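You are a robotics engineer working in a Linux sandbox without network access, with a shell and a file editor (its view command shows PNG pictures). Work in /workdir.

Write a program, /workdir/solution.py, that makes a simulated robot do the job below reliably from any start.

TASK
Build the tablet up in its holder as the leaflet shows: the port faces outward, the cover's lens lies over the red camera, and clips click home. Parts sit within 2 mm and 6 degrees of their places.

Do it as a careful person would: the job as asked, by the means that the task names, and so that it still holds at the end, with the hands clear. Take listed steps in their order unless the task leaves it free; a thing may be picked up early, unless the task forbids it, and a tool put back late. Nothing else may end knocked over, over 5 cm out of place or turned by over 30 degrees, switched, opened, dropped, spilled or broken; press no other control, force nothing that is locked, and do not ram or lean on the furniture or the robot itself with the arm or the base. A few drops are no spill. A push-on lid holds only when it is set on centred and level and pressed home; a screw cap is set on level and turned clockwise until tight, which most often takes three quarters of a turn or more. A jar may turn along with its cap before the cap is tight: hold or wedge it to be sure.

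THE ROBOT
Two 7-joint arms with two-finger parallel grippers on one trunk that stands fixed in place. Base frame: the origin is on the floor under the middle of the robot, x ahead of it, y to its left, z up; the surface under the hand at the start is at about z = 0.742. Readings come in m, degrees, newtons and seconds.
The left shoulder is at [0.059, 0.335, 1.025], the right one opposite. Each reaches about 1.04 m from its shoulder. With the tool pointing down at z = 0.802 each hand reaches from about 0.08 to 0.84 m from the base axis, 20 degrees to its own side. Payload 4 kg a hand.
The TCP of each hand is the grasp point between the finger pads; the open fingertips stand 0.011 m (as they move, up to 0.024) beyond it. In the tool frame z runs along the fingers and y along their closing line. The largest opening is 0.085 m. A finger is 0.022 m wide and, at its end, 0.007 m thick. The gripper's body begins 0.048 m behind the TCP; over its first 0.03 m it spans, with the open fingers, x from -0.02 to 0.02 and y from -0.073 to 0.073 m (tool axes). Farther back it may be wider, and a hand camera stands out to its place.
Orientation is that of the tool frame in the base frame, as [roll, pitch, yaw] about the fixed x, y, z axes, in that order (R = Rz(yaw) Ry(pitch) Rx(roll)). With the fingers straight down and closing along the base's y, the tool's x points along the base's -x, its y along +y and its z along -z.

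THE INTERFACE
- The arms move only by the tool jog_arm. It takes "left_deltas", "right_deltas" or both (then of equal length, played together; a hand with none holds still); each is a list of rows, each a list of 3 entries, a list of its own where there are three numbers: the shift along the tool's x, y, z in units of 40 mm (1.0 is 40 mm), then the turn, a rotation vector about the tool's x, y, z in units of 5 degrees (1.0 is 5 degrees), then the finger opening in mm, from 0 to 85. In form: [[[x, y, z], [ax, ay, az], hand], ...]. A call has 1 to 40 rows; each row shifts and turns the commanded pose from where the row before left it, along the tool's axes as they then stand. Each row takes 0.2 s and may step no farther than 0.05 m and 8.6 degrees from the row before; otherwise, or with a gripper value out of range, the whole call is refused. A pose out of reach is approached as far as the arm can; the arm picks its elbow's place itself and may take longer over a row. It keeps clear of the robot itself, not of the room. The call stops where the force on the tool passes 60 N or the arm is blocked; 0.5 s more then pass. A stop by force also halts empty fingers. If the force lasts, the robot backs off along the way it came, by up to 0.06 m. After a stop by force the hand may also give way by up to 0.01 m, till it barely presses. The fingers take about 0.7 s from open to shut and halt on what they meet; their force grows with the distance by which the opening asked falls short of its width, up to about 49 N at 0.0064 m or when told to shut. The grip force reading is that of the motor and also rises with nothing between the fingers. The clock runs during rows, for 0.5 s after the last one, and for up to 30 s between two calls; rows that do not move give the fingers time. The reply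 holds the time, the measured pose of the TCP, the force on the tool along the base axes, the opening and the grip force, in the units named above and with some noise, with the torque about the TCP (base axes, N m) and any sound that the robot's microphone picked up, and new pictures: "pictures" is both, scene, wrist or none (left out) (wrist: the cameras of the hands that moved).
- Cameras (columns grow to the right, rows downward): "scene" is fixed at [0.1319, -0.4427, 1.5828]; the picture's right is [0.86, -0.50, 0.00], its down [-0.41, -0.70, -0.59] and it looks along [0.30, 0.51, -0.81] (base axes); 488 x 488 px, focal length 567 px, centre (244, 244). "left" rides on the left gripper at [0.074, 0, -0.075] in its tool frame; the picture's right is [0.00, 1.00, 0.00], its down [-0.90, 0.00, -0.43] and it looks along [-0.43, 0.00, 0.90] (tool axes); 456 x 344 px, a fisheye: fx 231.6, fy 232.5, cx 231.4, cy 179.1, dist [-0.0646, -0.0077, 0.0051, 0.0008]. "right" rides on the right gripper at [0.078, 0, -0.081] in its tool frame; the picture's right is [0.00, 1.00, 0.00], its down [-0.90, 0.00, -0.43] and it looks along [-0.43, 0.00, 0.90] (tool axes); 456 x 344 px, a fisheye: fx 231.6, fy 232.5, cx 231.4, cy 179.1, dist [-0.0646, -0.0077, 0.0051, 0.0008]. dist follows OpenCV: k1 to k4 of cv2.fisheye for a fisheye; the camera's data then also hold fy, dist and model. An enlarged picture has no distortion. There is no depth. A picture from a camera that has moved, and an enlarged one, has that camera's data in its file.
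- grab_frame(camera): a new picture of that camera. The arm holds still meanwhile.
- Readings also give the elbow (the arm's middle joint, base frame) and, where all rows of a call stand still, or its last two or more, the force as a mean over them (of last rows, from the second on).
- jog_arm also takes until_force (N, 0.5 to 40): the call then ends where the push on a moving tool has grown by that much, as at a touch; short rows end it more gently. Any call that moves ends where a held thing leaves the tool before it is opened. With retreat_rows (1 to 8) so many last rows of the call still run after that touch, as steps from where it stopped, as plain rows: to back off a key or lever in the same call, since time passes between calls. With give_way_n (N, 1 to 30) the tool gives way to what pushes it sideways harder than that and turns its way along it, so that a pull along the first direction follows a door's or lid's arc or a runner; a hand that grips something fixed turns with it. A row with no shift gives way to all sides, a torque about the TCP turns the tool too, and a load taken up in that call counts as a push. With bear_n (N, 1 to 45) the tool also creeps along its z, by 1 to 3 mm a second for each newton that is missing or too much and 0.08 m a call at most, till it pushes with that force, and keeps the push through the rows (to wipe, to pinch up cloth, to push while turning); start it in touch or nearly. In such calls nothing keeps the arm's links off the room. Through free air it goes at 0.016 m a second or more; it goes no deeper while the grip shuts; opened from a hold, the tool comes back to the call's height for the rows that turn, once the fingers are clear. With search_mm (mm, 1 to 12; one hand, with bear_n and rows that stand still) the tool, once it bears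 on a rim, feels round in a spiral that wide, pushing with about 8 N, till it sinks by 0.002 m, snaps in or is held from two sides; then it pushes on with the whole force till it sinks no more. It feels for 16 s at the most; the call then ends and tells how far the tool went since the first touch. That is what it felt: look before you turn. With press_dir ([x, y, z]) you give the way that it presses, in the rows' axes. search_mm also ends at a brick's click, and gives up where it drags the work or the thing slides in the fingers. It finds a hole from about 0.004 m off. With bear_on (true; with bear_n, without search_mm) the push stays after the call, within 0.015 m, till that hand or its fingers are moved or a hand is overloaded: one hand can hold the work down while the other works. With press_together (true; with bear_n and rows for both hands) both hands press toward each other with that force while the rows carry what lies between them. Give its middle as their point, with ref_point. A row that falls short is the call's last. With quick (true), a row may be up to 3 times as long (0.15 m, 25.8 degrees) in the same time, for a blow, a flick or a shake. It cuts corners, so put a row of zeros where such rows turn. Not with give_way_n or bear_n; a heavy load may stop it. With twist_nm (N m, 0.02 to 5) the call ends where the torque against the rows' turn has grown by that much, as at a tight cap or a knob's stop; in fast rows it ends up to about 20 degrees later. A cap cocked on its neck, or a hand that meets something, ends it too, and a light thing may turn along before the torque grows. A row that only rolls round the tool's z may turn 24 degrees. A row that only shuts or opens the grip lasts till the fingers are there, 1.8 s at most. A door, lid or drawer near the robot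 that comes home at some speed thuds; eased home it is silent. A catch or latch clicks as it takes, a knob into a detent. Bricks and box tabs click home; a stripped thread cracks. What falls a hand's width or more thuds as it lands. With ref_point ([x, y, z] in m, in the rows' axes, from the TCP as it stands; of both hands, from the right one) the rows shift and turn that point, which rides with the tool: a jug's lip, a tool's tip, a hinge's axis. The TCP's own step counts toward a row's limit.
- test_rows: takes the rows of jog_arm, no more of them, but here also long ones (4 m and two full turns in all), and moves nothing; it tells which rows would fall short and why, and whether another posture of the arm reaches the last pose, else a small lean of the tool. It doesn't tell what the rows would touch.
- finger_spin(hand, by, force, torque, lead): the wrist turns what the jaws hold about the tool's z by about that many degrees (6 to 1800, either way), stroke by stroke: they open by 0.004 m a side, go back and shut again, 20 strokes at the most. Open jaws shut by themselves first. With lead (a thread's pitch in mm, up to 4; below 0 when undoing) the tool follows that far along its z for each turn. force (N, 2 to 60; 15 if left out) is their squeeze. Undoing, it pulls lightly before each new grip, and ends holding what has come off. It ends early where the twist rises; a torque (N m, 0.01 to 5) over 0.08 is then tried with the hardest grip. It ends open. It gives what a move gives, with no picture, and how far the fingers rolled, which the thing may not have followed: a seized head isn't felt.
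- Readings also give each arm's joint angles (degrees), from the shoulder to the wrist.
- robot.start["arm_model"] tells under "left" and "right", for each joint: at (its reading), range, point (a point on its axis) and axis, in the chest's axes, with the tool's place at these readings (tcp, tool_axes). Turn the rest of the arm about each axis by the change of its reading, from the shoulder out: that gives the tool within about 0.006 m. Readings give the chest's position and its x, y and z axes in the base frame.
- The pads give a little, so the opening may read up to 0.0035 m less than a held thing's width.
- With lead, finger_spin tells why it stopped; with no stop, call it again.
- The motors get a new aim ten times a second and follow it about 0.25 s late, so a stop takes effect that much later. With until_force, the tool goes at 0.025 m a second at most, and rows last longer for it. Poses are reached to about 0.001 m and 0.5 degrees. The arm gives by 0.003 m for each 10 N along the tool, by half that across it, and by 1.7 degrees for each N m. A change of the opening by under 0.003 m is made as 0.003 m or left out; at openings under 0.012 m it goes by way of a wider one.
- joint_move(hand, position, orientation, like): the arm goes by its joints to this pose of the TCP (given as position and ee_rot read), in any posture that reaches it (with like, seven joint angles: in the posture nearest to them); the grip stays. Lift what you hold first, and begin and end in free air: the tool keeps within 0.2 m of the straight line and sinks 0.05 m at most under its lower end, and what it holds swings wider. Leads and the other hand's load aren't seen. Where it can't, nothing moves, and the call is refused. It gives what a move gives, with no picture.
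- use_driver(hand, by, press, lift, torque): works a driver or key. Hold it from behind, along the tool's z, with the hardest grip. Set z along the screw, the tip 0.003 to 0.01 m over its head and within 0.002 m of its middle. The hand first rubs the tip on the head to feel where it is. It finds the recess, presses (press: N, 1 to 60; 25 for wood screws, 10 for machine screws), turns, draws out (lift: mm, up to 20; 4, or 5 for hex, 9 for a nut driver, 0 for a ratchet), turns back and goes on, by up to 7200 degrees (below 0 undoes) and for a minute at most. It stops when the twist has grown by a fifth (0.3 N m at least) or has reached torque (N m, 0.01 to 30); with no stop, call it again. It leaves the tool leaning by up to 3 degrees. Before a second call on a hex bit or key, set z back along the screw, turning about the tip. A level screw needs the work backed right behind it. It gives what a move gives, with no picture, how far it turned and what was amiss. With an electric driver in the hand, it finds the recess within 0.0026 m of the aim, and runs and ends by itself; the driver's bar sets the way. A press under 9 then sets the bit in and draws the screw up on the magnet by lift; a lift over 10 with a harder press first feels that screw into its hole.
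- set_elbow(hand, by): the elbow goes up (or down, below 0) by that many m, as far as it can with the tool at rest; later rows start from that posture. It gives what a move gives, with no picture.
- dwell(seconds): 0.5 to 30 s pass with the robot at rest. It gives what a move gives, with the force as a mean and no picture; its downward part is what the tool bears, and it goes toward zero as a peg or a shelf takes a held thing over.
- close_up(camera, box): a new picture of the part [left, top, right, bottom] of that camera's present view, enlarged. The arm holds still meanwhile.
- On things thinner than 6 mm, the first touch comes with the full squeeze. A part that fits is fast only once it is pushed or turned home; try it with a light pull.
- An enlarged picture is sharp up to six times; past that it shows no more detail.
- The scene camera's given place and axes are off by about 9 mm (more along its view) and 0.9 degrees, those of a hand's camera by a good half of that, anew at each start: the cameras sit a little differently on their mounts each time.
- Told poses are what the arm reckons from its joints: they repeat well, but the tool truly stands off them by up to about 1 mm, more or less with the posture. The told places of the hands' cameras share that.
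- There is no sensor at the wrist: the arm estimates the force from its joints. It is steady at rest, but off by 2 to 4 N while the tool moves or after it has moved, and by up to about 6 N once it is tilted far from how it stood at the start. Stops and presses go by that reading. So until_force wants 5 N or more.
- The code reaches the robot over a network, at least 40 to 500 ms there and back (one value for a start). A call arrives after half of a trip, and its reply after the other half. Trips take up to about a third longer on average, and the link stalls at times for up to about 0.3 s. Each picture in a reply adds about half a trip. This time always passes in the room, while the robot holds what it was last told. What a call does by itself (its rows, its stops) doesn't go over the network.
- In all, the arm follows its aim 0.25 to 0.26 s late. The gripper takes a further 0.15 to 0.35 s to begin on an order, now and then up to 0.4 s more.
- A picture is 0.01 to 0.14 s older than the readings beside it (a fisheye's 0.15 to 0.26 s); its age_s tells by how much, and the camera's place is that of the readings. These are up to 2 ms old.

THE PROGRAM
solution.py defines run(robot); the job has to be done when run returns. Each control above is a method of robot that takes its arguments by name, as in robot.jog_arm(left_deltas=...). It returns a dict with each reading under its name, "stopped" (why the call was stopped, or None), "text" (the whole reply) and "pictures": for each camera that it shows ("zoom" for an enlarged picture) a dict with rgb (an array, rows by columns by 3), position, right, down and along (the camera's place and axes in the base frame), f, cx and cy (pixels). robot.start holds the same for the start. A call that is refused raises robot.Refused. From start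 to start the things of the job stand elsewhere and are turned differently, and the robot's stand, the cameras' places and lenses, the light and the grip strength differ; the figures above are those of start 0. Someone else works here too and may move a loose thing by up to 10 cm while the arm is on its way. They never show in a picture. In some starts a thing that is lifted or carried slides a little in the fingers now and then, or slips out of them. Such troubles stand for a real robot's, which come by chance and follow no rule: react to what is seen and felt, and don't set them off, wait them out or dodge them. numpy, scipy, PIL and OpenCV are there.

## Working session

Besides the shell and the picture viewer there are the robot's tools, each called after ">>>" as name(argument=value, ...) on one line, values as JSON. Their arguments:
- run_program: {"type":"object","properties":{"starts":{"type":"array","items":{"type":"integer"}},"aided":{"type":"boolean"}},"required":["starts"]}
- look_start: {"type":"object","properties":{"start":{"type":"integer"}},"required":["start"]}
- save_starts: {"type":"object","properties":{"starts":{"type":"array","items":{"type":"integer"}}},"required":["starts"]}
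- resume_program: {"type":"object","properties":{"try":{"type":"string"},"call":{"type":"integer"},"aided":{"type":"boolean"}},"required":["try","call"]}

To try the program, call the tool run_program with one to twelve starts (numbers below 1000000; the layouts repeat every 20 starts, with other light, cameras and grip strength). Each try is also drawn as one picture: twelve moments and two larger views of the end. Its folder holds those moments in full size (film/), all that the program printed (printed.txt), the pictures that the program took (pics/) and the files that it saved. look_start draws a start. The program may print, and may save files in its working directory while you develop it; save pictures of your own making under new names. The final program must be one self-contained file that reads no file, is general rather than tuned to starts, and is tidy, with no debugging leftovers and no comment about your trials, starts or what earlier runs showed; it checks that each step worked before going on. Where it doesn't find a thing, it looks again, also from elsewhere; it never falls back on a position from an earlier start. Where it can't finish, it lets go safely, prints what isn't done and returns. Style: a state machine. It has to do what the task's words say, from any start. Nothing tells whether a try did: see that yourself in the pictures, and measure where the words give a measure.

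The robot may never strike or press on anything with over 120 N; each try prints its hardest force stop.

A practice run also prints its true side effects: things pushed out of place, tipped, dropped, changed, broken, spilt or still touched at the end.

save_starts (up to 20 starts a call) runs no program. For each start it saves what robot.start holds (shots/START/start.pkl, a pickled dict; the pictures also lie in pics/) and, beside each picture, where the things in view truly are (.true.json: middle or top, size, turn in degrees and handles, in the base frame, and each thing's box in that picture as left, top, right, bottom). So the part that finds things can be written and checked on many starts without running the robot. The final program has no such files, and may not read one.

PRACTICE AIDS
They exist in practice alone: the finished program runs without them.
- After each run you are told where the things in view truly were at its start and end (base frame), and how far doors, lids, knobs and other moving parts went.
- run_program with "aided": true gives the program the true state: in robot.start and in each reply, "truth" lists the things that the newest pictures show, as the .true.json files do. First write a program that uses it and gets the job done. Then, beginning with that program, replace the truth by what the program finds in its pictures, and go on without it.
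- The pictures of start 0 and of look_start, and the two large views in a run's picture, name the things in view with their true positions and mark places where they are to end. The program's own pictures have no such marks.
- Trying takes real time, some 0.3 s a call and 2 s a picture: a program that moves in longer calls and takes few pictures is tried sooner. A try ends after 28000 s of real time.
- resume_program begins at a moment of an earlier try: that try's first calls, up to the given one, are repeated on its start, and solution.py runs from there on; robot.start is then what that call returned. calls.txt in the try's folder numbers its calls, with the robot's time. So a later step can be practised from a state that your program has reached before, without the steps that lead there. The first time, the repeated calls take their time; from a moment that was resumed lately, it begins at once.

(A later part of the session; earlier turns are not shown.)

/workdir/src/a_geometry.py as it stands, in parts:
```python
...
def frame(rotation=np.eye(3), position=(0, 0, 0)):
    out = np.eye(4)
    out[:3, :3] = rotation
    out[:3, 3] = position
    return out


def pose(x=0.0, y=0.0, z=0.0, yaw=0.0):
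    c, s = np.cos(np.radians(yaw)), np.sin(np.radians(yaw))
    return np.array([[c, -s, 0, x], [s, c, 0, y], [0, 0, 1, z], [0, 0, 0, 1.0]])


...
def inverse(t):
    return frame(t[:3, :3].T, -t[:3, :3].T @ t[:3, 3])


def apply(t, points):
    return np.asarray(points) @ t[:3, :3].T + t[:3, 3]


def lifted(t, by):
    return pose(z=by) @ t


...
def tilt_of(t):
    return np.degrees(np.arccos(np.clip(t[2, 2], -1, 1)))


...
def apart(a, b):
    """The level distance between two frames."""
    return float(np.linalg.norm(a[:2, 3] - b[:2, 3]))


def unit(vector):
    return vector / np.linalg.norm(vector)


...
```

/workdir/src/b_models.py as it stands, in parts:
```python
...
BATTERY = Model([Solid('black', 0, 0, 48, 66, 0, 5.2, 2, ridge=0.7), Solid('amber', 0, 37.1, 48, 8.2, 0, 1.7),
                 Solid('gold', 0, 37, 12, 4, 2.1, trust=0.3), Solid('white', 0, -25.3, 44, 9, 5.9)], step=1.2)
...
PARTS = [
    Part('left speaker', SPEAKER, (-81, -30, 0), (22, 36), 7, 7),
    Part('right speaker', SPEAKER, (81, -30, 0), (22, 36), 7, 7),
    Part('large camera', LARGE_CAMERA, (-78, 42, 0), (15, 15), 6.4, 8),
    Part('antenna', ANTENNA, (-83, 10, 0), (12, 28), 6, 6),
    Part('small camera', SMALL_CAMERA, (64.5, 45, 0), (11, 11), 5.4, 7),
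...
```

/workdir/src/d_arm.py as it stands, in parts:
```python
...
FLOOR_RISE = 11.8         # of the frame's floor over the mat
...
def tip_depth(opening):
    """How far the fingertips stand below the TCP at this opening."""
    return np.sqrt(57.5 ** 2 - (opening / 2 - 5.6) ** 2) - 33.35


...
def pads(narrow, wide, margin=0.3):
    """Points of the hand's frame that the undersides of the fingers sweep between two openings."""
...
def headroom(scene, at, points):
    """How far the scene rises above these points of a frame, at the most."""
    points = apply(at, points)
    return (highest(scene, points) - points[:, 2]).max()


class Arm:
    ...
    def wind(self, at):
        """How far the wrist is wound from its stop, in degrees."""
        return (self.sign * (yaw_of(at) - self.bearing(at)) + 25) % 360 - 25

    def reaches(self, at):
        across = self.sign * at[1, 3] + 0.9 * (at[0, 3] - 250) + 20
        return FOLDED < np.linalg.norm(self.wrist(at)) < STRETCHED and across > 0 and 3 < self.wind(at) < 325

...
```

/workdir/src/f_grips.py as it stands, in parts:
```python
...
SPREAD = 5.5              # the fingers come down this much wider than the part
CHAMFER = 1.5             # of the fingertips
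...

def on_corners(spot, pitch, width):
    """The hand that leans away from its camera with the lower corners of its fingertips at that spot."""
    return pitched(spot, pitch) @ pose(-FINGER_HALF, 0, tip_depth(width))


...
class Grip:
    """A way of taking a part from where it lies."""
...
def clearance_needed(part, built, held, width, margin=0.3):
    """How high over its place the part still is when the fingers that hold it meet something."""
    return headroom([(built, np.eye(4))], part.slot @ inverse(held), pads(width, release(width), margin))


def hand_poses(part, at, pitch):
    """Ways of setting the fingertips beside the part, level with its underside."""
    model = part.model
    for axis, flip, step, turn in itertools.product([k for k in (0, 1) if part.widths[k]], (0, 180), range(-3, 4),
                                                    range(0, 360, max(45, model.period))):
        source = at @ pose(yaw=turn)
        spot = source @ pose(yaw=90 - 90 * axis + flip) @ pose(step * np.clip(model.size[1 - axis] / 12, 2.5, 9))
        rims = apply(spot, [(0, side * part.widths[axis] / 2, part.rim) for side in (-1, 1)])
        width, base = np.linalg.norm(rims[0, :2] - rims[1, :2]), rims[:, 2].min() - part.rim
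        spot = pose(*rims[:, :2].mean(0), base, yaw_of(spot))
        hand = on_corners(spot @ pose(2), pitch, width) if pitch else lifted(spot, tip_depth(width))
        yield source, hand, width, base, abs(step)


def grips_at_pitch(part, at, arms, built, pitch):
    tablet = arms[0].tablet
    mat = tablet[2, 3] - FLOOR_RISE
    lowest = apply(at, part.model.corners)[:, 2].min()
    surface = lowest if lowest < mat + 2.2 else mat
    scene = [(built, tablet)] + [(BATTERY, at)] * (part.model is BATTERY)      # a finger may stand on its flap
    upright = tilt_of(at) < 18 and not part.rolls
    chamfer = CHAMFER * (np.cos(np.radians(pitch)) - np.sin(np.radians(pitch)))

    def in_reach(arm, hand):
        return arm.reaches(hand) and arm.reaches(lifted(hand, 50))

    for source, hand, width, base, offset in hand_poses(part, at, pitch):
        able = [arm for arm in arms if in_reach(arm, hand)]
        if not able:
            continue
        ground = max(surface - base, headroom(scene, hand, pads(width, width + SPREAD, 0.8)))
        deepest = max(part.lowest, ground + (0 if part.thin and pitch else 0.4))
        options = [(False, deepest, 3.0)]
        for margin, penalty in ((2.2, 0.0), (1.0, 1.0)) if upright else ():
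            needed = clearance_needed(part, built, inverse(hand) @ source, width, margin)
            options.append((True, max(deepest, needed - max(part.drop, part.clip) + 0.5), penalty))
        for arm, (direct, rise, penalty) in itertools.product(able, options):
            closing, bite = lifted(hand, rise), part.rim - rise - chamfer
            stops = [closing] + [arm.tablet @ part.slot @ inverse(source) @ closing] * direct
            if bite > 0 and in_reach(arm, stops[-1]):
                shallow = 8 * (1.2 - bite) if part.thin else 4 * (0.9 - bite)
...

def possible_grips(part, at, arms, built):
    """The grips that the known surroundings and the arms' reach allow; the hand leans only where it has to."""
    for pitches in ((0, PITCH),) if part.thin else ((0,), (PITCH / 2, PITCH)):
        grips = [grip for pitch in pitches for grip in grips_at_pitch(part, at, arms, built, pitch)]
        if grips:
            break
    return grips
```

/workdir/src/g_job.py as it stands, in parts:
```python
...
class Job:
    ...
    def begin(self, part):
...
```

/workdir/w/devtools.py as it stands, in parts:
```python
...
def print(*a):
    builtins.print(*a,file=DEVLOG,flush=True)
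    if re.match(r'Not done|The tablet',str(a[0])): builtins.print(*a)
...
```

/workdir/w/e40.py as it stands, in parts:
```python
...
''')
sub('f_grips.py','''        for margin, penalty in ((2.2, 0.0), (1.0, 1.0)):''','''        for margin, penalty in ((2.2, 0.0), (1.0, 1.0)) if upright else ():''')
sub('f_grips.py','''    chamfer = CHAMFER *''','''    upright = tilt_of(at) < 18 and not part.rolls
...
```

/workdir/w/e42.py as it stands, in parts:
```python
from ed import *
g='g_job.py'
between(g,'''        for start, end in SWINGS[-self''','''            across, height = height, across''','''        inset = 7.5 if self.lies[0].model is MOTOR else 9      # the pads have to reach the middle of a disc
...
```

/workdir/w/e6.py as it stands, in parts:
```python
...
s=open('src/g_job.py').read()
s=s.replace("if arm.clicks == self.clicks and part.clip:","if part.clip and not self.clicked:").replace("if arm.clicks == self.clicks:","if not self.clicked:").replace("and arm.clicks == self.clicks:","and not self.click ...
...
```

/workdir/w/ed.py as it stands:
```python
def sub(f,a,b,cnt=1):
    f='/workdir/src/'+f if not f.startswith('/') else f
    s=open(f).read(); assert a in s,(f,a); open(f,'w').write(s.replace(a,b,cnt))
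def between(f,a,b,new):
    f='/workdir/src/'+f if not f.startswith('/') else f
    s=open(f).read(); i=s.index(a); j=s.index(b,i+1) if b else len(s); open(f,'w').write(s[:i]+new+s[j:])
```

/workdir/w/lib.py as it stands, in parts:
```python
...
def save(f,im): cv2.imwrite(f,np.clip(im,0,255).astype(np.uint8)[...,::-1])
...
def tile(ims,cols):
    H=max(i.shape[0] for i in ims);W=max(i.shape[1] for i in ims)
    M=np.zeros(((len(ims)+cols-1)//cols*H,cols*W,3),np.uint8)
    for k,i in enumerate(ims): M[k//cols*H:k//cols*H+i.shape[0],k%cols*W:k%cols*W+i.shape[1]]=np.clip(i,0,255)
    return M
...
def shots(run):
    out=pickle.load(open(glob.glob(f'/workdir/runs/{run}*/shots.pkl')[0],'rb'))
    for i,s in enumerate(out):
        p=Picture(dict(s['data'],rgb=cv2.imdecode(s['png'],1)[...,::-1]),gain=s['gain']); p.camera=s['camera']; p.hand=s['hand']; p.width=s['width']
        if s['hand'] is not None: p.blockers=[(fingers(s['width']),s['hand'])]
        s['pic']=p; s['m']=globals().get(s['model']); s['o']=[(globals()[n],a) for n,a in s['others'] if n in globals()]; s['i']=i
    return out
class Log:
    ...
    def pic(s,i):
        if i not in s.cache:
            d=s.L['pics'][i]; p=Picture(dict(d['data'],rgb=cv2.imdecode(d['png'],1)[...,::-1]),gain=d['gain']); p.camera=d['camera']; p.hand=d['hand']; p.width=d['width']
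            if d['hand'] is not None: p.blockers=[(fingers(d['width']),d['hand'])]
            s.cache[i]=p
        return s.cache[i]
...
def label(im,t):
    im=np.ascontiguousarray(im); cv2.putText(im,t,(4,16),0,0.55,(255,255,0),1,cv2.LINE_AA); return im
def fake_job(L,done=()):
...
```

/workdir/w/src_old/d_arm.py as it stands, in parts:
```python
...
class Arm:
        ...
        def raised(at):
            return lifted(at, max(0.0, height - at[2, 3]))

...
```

View /workdir/w/a.png

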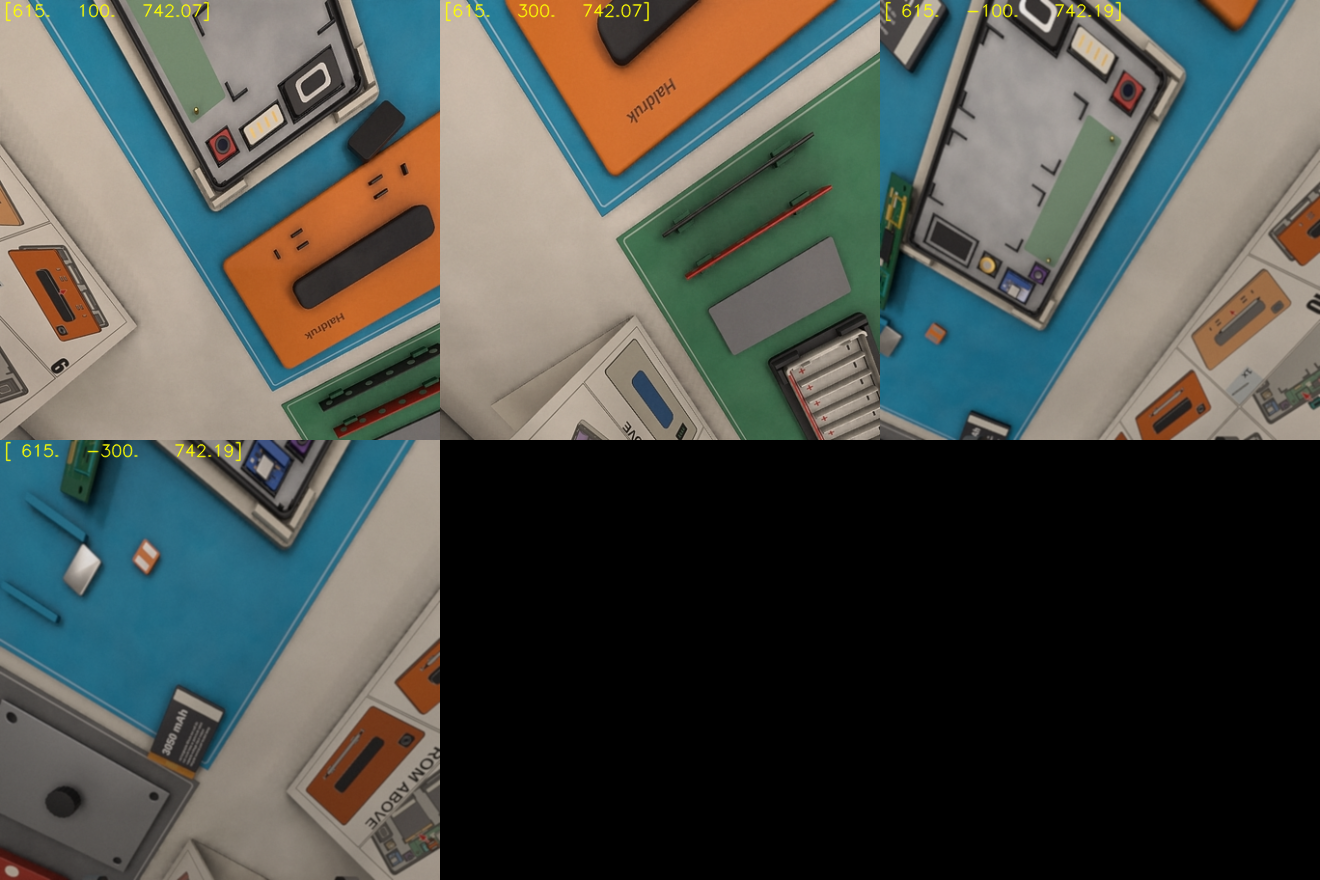

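```bash
cd /workdir/w; python3 - <<'E'
from lib import *
ims=[]
for run,ids in (('038_start3',(25,168,204,352,395,409,506)),('038_start6',(25,183,244)),('038_start10',(51,243,267,295))):
    L=Log(run)
    for i in ids: ims.append(label(cv2.resize(L.pic(i).data['rgb'],(280,280),interpolation=cv2.INTER_AREA),run[9:]+' pic %d'%i))
save('a.png',tile(ims,5))
E
cd ..; f() { grep -A$3 -m1 "$2" runs/038_start$1/dev.txt | grep -vE "pinpoint|fit [A-Z_/0-9]+ q|^RECOVER|^APPROACH" | sed -E 's/ \[call.*//; s/ +/ /g; s/\[ /[/g; s/ d \[.*//; s/ rel \[[^]]*\]//; s/cost.*//' | cut -c1-130 | head -$4; echo; }; f 3 "fault: small camera" 60 22; f 3 "fault: shield" 60 22
```

```text
true, fault: small camera pic 168 [([126.0, -13.0, -9.0], 0)]
small camera, carry: let fall by the harness
FIND small camera
 #280 fit_freely SMALL_CAMERA q=0.63 [506.24 -85.92 750.69] yaw 5.9 tilt 0.1
 #281 fit_freely SMALL_CAMERA q=0.63 [507.37 -88.02 741.25] yaw 5.3 tilt 9.8
PICK small camera
 grip right hand [507.37 -88.02 768.1 ] yaw -85 w 11.0 room 2.7 bite 1.2 True 
 feel 771.0 tips 746.9 [-1.0, -2.8, 1.8]
small camera, pick: a finger met something beside it
FIND small camera
 #282 fit_freely SMALL_CAMERA q=0.94 [506.84 -86.62 742.17] yaw 96.7 tilt 0.3
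 #283 fit_freely SMALL_CAMERA q=0.81 [506.77 -86.71 741.79] yaw 96.3 tilt 0.7
PICK small camera
 grip right hand [506.77 -86.71 766.34] yaw -84 w 11.0 room 0.4 bite 3.5 False 
 feel 770.9 tips 746.8 [-0.7, -3.4, 4.0]
small camera, pick: a finger met something beside it
RELOCATE small camera
 #284 fit built q=0.80 [519.5 40.44 753.36] yaw -90.0 tilt 0.0
FIND small camera
 #285 fit_freely SMALL_CAMERA q=0.91 [506.59 -86.63 742.16] yaw 6.4 tilt 0.3
 #286 fit_freely SMALL_CAMERA q=0.89 [506.59 -86.66 742.37] yaw 6.3 tilt 0.7
PICK small camera

true, fault: shield can pic 352 [([108.0, -29.0, 2.0], 34)]
shield can, carry: let fall by the harness
FIND shield can
 #638 fit_freely SHIELD q=0.50 [489.77 -41.85 754.03] yaw 0.1 tilt 0.3
 #655 fit_freely SHIELD q=0.30 [490.05 -42.24 761.97] yaw 0.1 tilt 6.6
shield can, approach: it is no longer where it was seen
FIND shield can
 #656 fit_freely SHIELD q=0.41 [477.83 -19.24 754. ] yaw 0.2 tilt 0.1
 leads [(557.0, -24.0, 754.0, 0), (524.0, -41.0, 754.0, 0), (541.0, -25.0, 754.0, 0)]
 #673 fit_freely SHIELD q=0.59 [557.67 -23.33 753.97] yaw 0.6 tilt 0.1
 #674 fit_freely SHIELD q=0.66 [557.78 -22.76 753.99] yaw 0.4 tilt 0.2
PICK shield can
 grip right hand [557.82 -27.17 783.27] yaw -90 w 30.0 room 0.4 bite 0.3 True 
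 feel 781.5 tips 758.7 [-1.7, -1.7, 4.0]
 fingers 25.0 -> 25.2, 0 N [-0.7, -2.3, -0.6]
 fingers 33.5 -> 33.1, 0 N [-0.6, -2.2, -1.7]
shield can, pick: the fingers did not close on it
RELOCATE shield can
 #675 fit built q=0.74 [519.95 40.29 753.31] yaw -89.8 tilt 0.0
FIND shield can
```

View /workdir/w/a.png

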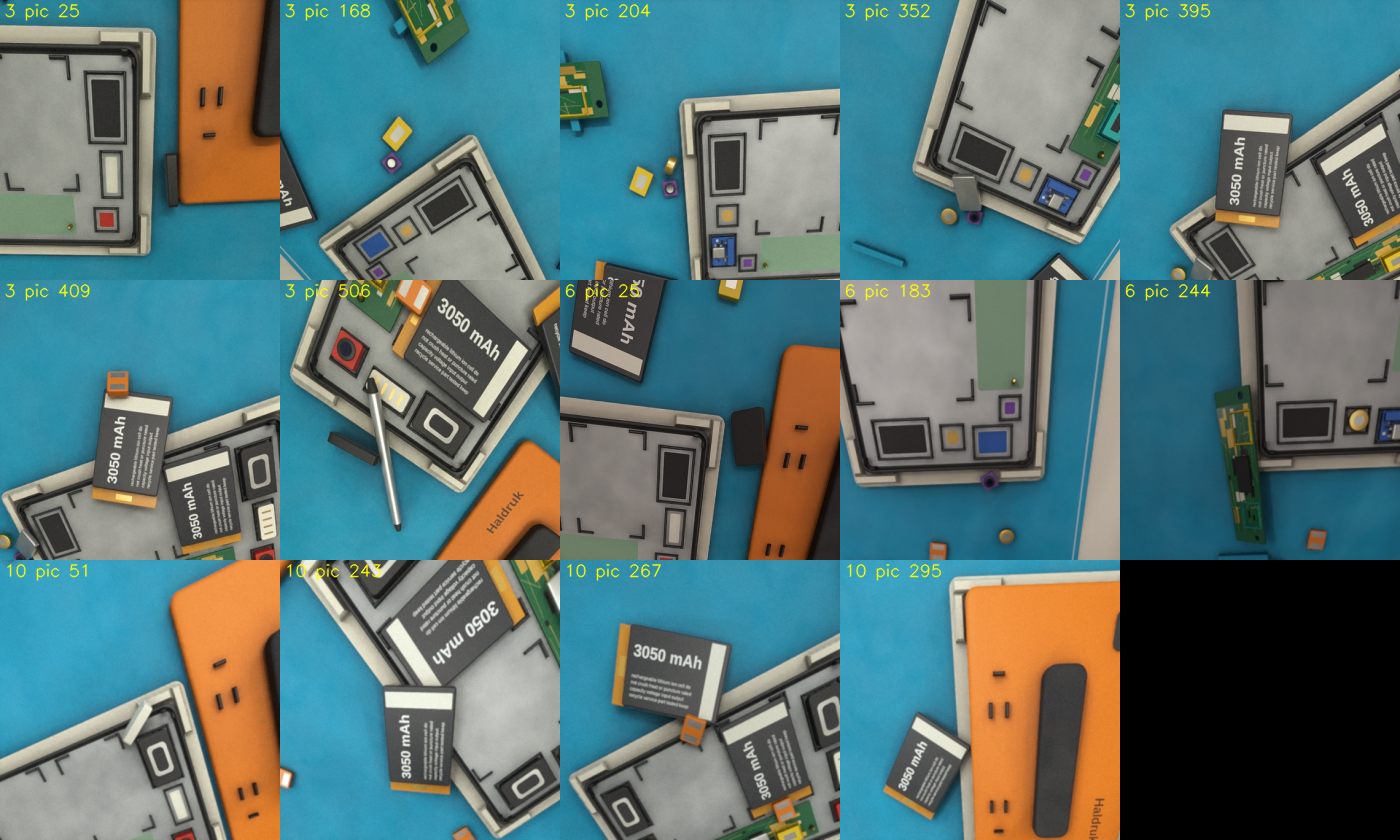

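```bash
cd /workdir; f() { grep -A$3 -m1 "$2" runs/038_start$1/dev.txt | grep -vE "pinpoint|fit [A-Z_/0-9a-z]+ q|^RECOVER|^APPROACH|^PICK|^RELOC|^FIND|met something beside" | sed -E 's/ \[call.*//; s/ +/ /g; s/\[ /[/g; s/ d \[.*//; s/ rel \[[^]]*\]//; s/cost.*//; s/#[0-9]+ fit_freely//' | cut -c1-110 | head -$4; echo; }; f 3 "^SHOVE small camera" 70 20; f 3 "^SHOVE vibration" 60 10;  f 6 "fault: main board" 80 14; f 10 "fault: antenna" 2000 400 | grep -A22 -m1 "^RUMMAGE"
```

```text
SHOVE small camera
 feel 766.0 tips 742.1 [-0.3, -1.7, 1.5]
  SMALL_CAMERA q=0.96 [477.44 -86.49 742.18] yaw 94.6 tilt 0.2
  SMALL_CAMERA q=0.81 [477.38 -86.52 742.03] yaw 94.9 tilt 0.4
 grip right hand [477.38 -86.52 768.88] yaw -85 w 11.0 room 2.7 bite 1.2 True 
 feel 771.0 tips 746.9 [1.0, -2.8, 2.1]
  SMALL_CAMERA q=0.94 [477.49 -86.67 742.17] yaw 95.4 tilt 0.3
  SMALL_CAMERA q=0.81 [477.45 -86.76 741.6 ] yaw 95.4 tilt 0.7
 grip right hand [478.15 -94.22 768.45] yaw -85 w 11.0 room 2.7 bite 1.2 True 
 feel 771.0 tips 746.9 [1.1, -2.0, 4.2]
  SMALL_CAMERA q=0.95 [477.69 -86.7 742.19] yaw 5.6 tilt 0.1
  SMALL_CAMERA q=0.84 [477.77 -86.66 741.85] yaw 5.9 tilt 0.1
 grip left hand [477.77 -86.66 768.7 ] yaw 96 w 11.0 room 2.7 bite 1.2 True 
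 feel 770.8 tips 746.7 [1.4, -0.7, 3.9]
  SMALL_CAMERA q=0.93 [477.46 -86.55 741.89] yaw 5.4 tilt 0.3
SHOVE small camera
 feel 765.8 tips 741.9 [0.2, -2.3, 2.4]
  SMALL_CAMERA q=0.90 [502.43 -84.1 742.17] yaw 95.1 tilt 0.3
  SMALL_CAMERA q=0.79 [502.27 -84.21 742.05] yaw 95.7 tilt 0.6
 grip right hand [502.52 -86.7 768.9 ] yaw -84 w 11.0 room 2.7 bite 1.2 True 

SHOVE vibration motor
 feel 775.2 tips 751.3 [-3.8, -2.1, 5.5]
 leads [(497.0, -106.0, 742.0, 0), (529.0, -39.0, 754.0, 0), (487.0, -82.0, 742.0, 0)]
  MOTOR q=0.26 [496.09 -104.72 742.19] yaw 10.4 tilt 0.1
RUMMAGE vibration motor
 leads [(497.0, -106.0, 742.0, 0), (524.0, -43.0, 754.0, 0), (699.0, -487.0, 742.0, 0), (716.0, -365.0, 742.0,
  MOTOR/2 q=0.52 [462.98 -147.71 742.18] yaw 15.6 tilt 0.1
  MOTOR/2 q=0.50 [462.93 -147.46 745.74] yaw 19.9 tilt 0.3
 grip right hand [462.93 -147.46 768.68] yaw -115 w 12.6 room 2.6 bite 5.7 False 
 feel 774.5 tips 750.5 [-2.3, -0.7, 3.9]

true, fault: main board pic 244 [([114.0, -77.0, -2.0], 33)]
main board, carry: let fall by the harness
 leads [(444.0, -173.0, 742.0, -87), (490.0, -142.0, 754.0, -1)]
  BOARD q=0.79 [445.49 -173.31 750.35] yaw -86.0 tilt 33.7
  BOARD q=0.77 [445.51 -173.27 750.35] yaw -86.0 tilt 34.3
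 grip right hand [446.41 -202.34 767.67] yaw -86 w 24.8 room 0.0 bite 1.5 False 
 feel 768.1 tips 744.8 [0.0, -0.4, 0.6]
 fingers 22.8 -> 23.3, 0 N [-1.5, -0.3, 4.1]
 fingers 28.3 -> 28.1, 0 N [-0.3, 0.9, -1.4]
main board, pick: the fingers did not close on it
 leads [(444.0, -173.0, 742.0, -87), (492.0, -141.0, 754.0, -5)]
SURVEY main board
 leads [(448.0, -172.0, 742.0, -87), (292.0, 310.0, 742.0, 90), (486.0, -146.0, 754.0, -1), (560.0, -60.0, 754
 leads [(445.0, -172.0, 742.0, -87), (491.0, -140.0, 754.0, -5)]

RUMMAGE antenna
 leads [(633.0, 22.0, 755.0, 88), (471.0, -134.0, 743.0, 35), (598.0, 541.0, 743.0, 88), (625.0, -314.0, 743.0
  ANTENNA/2 q=0.63 [630.54 25.17 754.93] yaw 89.9 tilt 0.3
  ANTENNA/2 q=0.74 [630.27 23.96 750.6 ] yaw 89.5 tilt 5.5
NUDGE antenna
 feel 779.1 tips 755.2 [-0.3, 0.6, 3.9]
 bear 8 z 779.3 [-2.0, 13.8, 12.7]
 leads [(631.0, 23.0, 755.0, 87), (569.0, 13.0, 755.0, 17), (589.0, 21.0, 762.0, 87)]
RUMMAGE antenna
 leads [(633.0, 22.0, 755.0, 88), (471.0, -134.0, 743.0, 35), (598.0, 541.0, 743.0, 88), (625.0, -314.0, 743.0
  ANTENNA/2 q=0.63 [630.17 24.07 754.93] yaw 90.0 tilt 0.3
  ANTENNA/2 q=0.57 [630.05 23.78 756.15] yaw 90.1 tilt 0.3
 grip right hand [630.05 23.78 781.55] yaw 0 w 12.0 room 0.4 bite 3.2 False 
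 feel 779.5 tips 755.4 [-0.7, -0.5, 4.9]
 fingers 7.0 -> 6.4, 1 N [0.1, 1.1, 3.3]
 fingers 15.5 -> 15.2, 0 N [0.4, 0.8, 0.5]
antenna, pick: the fingers did not close on it
 leads [(631.0, 24.0, 755.0, 87), (569.0, 13.0, 755.0, 17), (589.0, 22.0, 762.0, 87)]
RUMMAGE antenna
 leads [(633.0, 22.0, 755.0, 88), (471.0, -134.0, 743.0, 35), (598.0, 541.0, 743.0, 88), (625.0, -314.0, 743.0
  ANTENNA/2 q=0.64 [630.3 24.23 754.92] yaw 89.9 tilt 0.3
  ANTENNA/2 q=0.60 [630.23 23.93 756.41] yaw 90.3 tilt 0.4
 grip right hand [622.73 23.88 781.55] yaw 0 w 12.0 room 0.4 bite 3.5 False 
```

```bash
cd /workdir/w; cat > e43.py <<'E'
from ed import *
f='f_grips.py'; g='g_job.py'
sub(f,'''def on_corners(''','''def raised(hand, by):
    """The hand that much higher, moved in the plane of its pads."""
    across = hand[:3, 1]
    up = (0, 0, 1) - across[2] * across
    return pose(*(by * up / up[2])) @ hand


def on_corners(''')
between(f,'''def hand_poses(''','''def possible_grips(''','''def hand_poses(part, at, pitch):
    """Ways of setting the fingertips square beside the part, down to its underside."""
    model = part.model
    for axis, flip, step, turn in itertools.product([k for k in (0, 1) if part.widths[k]], (0, 180), range(-3, 4),
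                                                    range(0, 360, max(45, model.period))):
        source, width = at @ pose(yaw=turn), part.widths[axis]
        top = source @ pose(yaw=90 - 90 * axis + flip) @ pose(step * np.clip(model.size[1 - axis] / 12, 2.5, 9), 0, part.rim)
        across, along = top[:3, 1], unit(np.cross(top[:3, 1], (0, 0, 1)))
        spot = frame(np.c_[along, across, np.cross(along, across)], top[:3, 3]) @ pose(z=-part.rim)
        if tilt_of(spot) < 38:
            hand = on_corners(spot @ pose(2), pitch, width) if pitch else spot @ pose(z=tip_depth(width))
            yield source, hand, width, tilt_of(spot), abs(step)


def grips_at_pitch(part, at, arms, built, pitch):
    tablet = arms[0].tablet
    mat = tablet[2, 3] - FLOOR_RISE
    lowest = apply(at, part.model.corners)[:, 2].min()
    surface = lowest if lowest < mat + 2.2 else mat
    scene = [(built, tablet)] + [(BATTERY, at)] * (part.model is BATTERY)      # a finger may stand on its flap
    upright = tilt_of(at) < 18 and not part.rolls
    chamfer = CHAMFER * (np.cos(np.radians(pitch)) - np.sin(np.radians(pitch)))

    def in_reach(arm, hand):
        return arm.reaches(hand) and arm.reaches(lifted(hand, 50))

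    for source, hand, width, bank, offset in hand_poses(part, at, pitch):
        able = [arm for arm in arms if in_reach(arm, hand)]
        if not able:
            continue
        ground = max(surface - apply(hand, pads(width, width + SPREAD, 0))[:, 2].min(),
                     headroom(scene, hand, pads(width, width + SPREAD, 0.8)))
        deepest = max(part.lowest, ground + (0 if part.thin and pitch else 0.4))
        options = [(False, deepest, 3.0)]
        for margin, penalty in ((2.2, 0.0), (1.0, 1.0)) if upright else ():
            needed = clearance_needed(part, built, inverse(hand) @ source, width, margin)
            options.append((True, max(deepest, needed - max(part.drop, part.clip) + 0.5), penalty))
        for arm, (direct, rise, penalty) in itertools.product(able, options):
            closing, bite = raised(hand, rise), part.rim - rise / np.cos(np.radians(bank)) - chamfer
            stops = [closing] + [arm.tablet @ part.slot @ inverse(source) @ closing] * direct
            if bite > (-1.5 if bank > 8 else 0) and in_reach(arm, stops[-1]):
                shallow = 8 * (1.2 - bite) if part.thin else 4 * (0.9 - bite)
                cost = (penalty + max(0.0, shallow) - min(bite, 2.5) + 0.15 * offset + 0.03 * bank
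                        + (-0.1 if part.rolls else 0.02) * width + (0.02 if part.thin else 0.08) * pitch
                        + 0.05 * sum(map(arm.exposure, stops)) + 2 * sum(map(arm.doubt, stops))
                        + np.mean([arm.wind(stop) + apart(stop, pose(*arm.shoulder)) for stop in stops]) / 500)
                yield Grip(arm, source, closing, width, rise - ground, bite, direct, cost)


''')
E
cat > t54.py <<'E'
from lib import *
import sys
cases=[('038_start10',163,[0,1,2,3,4,5,6,7,8,9,10,11],12),('038_start6',None,[0,2,3,4,5,6],7),('038_start3',None,[0,2,3,5,7,8,9,11],12)]
for run,i,done,k in cases:
    L=Log(run); j=fake_job(L,done); j.begin(PARTS[k])
    if i is None: i=[n for n,s in enumerate(L.shots) if s['tag'].endswith(PARTS[k].name) and tilt_of(s['at'])>12][0]
    at=L.shots[i]['at']; print(run,i,at[:3,3],tilt_of(at))
    for p in (0,12.5,25):
        G=sorted(grips_at_pitch(j.part,at,j.arms,j.built,p),key=lambda g:g.cost)
        print(' pitch',p,len(G),[(g.width,round(g.bite,1),round(g.room,1),g.direct,round(tilt_of(g.hand)),round(g.cost,1)) for g in G[:2]])
E
python3 e43.py; python3 t54.py | sed 's/np.float64//g'
```

```text
038_start10 163 [547.22 -64.05 755.3 ] 16.111897912629406
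 pitch 0 0 []
 pitch 12.5 84 [(48, (-1.2), (0.4), True, 17, (13.5)), (48, (-1.2), (0.4), True, 17, (13.6))]
 pitch 25 56 [(48, (-1.0), (0.4), True, 27, (13.3)), (48, (-1.0), (0.4), True, 27, (13.5))]
038_start6 277 [ 445.49 -173.31  750.35] 33.71778341484761
 pitch 0 0 []
 pitch 12.5 0 []
 pitch 25 0 []
038_start3 768 [573.   -77.25 738.29] 14.225887072512785
 pitch 0 24 [(48, (2.0), (10.5), True, 1, (1.4)), (48, (2.0), (8.8), True, 1, (1.5))]
 pitch 12.5 36 [(48, (2.7), (8.5), True, 13, (1.1)), (48, (2.7), (6.8), True, 13, (1.2))]
 pitch 25 39 [(48, (4.8), (6.8), True, 25, (2.1)), (48, (5.8), (4.1), True, 25, (2.2))]
```

```bash
cd /workdir && ls && ls w | head -150 && cat w/mk.sh && wc -l src/* && cat w/e43.py
```

```text
pics
runs
shots
solution.py
src
start0
w
a.png
a1.png
b.png
base.py
c.png
cal0.pkl
cal0.py
cal0r.pkl
cal1.py
cal18.pkl
cal2.py
cal3.py
cal4.py
cals.pkl
col.py
dev.py
devtools.py
dims.py
dropdata.py
drops.py
e1.py
e2.py
e3.py
e4.py
e40.py
e41.py
e42.py
e43.py
e5.py
e6.py
ed.py
emb.py
exp.py
faults.py
hist.py
lib.py
m0.png
m12.png
m16.png
m4.png
m8.png
mk.sh
mkresume.py
mont.py
new.txt
o1.py
o1.txt
o2.py
o2.txt
o3.py
old.txt
p.sh
resume.py
rolltest.py
s.sh
sh.py
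sol_dev.py
src_020
src_bak028
src_bak034
src_old
stop.py
sv.py
t1.py
t10.py
t11.py
t12.py
t13.py
t14.py
t15.py
t16.py
t17.py
t18.py
t19.py
t2.py
t20.py
t21.py
t3.py
t30.py
t31.py
t32.py
t33.py
t34.py
t4.py
t40.py
t41.py
t42.py
t5.py
t50.py
t51.py
t52.py
t53.py
t54.py
t6.py
t7.py
t8.py
t9.py
tablets.pkl
truth.txt
tune.py
v.py
x1.py
x2.py
x3.py
x4.py
x5.py
x6.py
x7.py
x8.py
#!/bin/bash
cd /workdir; cat src/[a-z]_*.py $@ > solution.py; python3 -m pyflakes solution.py 2>/dev/null; python3 -c "import ast;ast.parse(open('/workdir/solution.py').read())"
  194 src/a_geometry.py
  173 src/b_models.py
  273 src/c_vision.py
  232 src/d_arm.py
   64 src/e_setup.py
  138 src/f_grips.py
  661 src/g_job.py
 1735 total
from ed import *
f='f_grips.py'; g='g_job.py'
sub(f,'''def on_corners(''','''def raised(hand, by):
    """The hand that much higher, moved in the plane of its pads."""
    across = hand[:3, 1]
    up = (0, 0, 1) - across[2] * across
    return pose(*(by * up / up[2])) @ hand


def on_corners(''')
between(f,'''def hand_poses(''','''def possible_grips(''','''def hand_poses(part, at, pitch):
    """Ways of setting the fingertips square beside the part, down to its underside."""
    model = part.model
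    for axis, flip, step, turn in itertools.product([k for k in (0, 1) if part.widths[k]], (0, 180), range(-3, 4),
                                                    range(0, 360, max(45, model.period))):
        source, width = at @ pose(yaw=turn), part.widths[axis]
        top = source @ pose(yaw=90 - 90 * axis + flip) @ pose(step * np.clip(model.size[1 - axis] / 12, 2.5, 9), 0, part.rim)
        across, along = top[:3, 1], unit(np.cross(top[:3, 1], (0, 0, 1)))
        spot = frame(np.c_[along, across, np.cross(along, across)], top[:3, 3]) @ pose(z=-part.rim)
        if tilt_of(spot) < 38:
            hand = on_corners(spot @ pose(2), pitch, width) if pitch else spot @ pose(z=tip_depth(width))
            yield source, hand, width, tilt_of(spot), abs(step)


def grips_at_pitch(part, at, arms, built, pitch):
    tablet = arms[0].tablet
    mat = tablet[2, 3] - FLOOR_RISE
    lowest = apply(at, part.model.corners)[:, 2].min()
    surface = lowest if lowest < mat + 2.2 else mat
    scene = [(built, tablet)] + [(BATTERY, at)] * (part.model is BATTERY)      # a finger may stand on its flap
    upright = tilt_of(at) < 18 and not part.rolls
    chamfer = CHAMFER * (np.cos(np.radians(pitch)) - np.sin(np.radians(pitch)))

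    def in_reach(arm, hand):
        return arm.reaches(hand) and arm.reaches(lifted(hand, 50))

    for source, hand, width, bank, offset in hand_poses(part, at, pitch):
        able = [arm for arm in arms if in_reach(arm, hand)]
        if not able:
            continue
        ground = max(surface - apply(hand, pads(width, width + SPREAD, 0))[:, 2].min(),
                     headroom(scene, hand, pads(width, width + SPREAD, 0.8)))
        deepest = max(part.lowest, ground + (0 if part.thin and pitch else 0.4))
        options = [(False, deepest, 3.0)]
        for margin, penalty in ((2.2, 0.0), (1.0, 1.0)) if upright else ():
            needed = clearance_needed(part, built, inverse(hand) @ source, width, margin)
            options.append((True, max(deepest, needed - max(part.drop, part.clip) + 0.5), penalty))
        for arm, (direct, rise, penalty) in itertools.product(able, options):
            closing, bite = raised(hand, rise), part.rim - rise / np.cos(np.radians(bank)) - chamfer
            stops = [closing] + [arm.tablet @ part.slot @ inverse(source) @ closing] * direct
            if bite > (-1.5 if bank > 8 else 0) and in_reach(arm, stops[-1]):
                shallow = 8 * (1.2 - bite) if part.thin else 4 * (0.9 - bite)
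                cost = (penalty + max(0.0, shallow) - min(bite, 2.5) + 0.15 * offset + 0.03 * bank
                        + (-0.1 if part.rolls else 0.02) * width + (0.02 if part.thin else 0.08) * pitch
                        + 0.05 * sum(map(arm.exposure, stops)) + 2 * sum(map(arm.doubt, stops))
                        + np.mean([arm.wind(stop) + apart(stop, pose(*arm.shoulder)) for stop in stops]) / 500)
                yield Grip(arm, source, closing, width, rise - ground, bite, direct, cost)


''')
```

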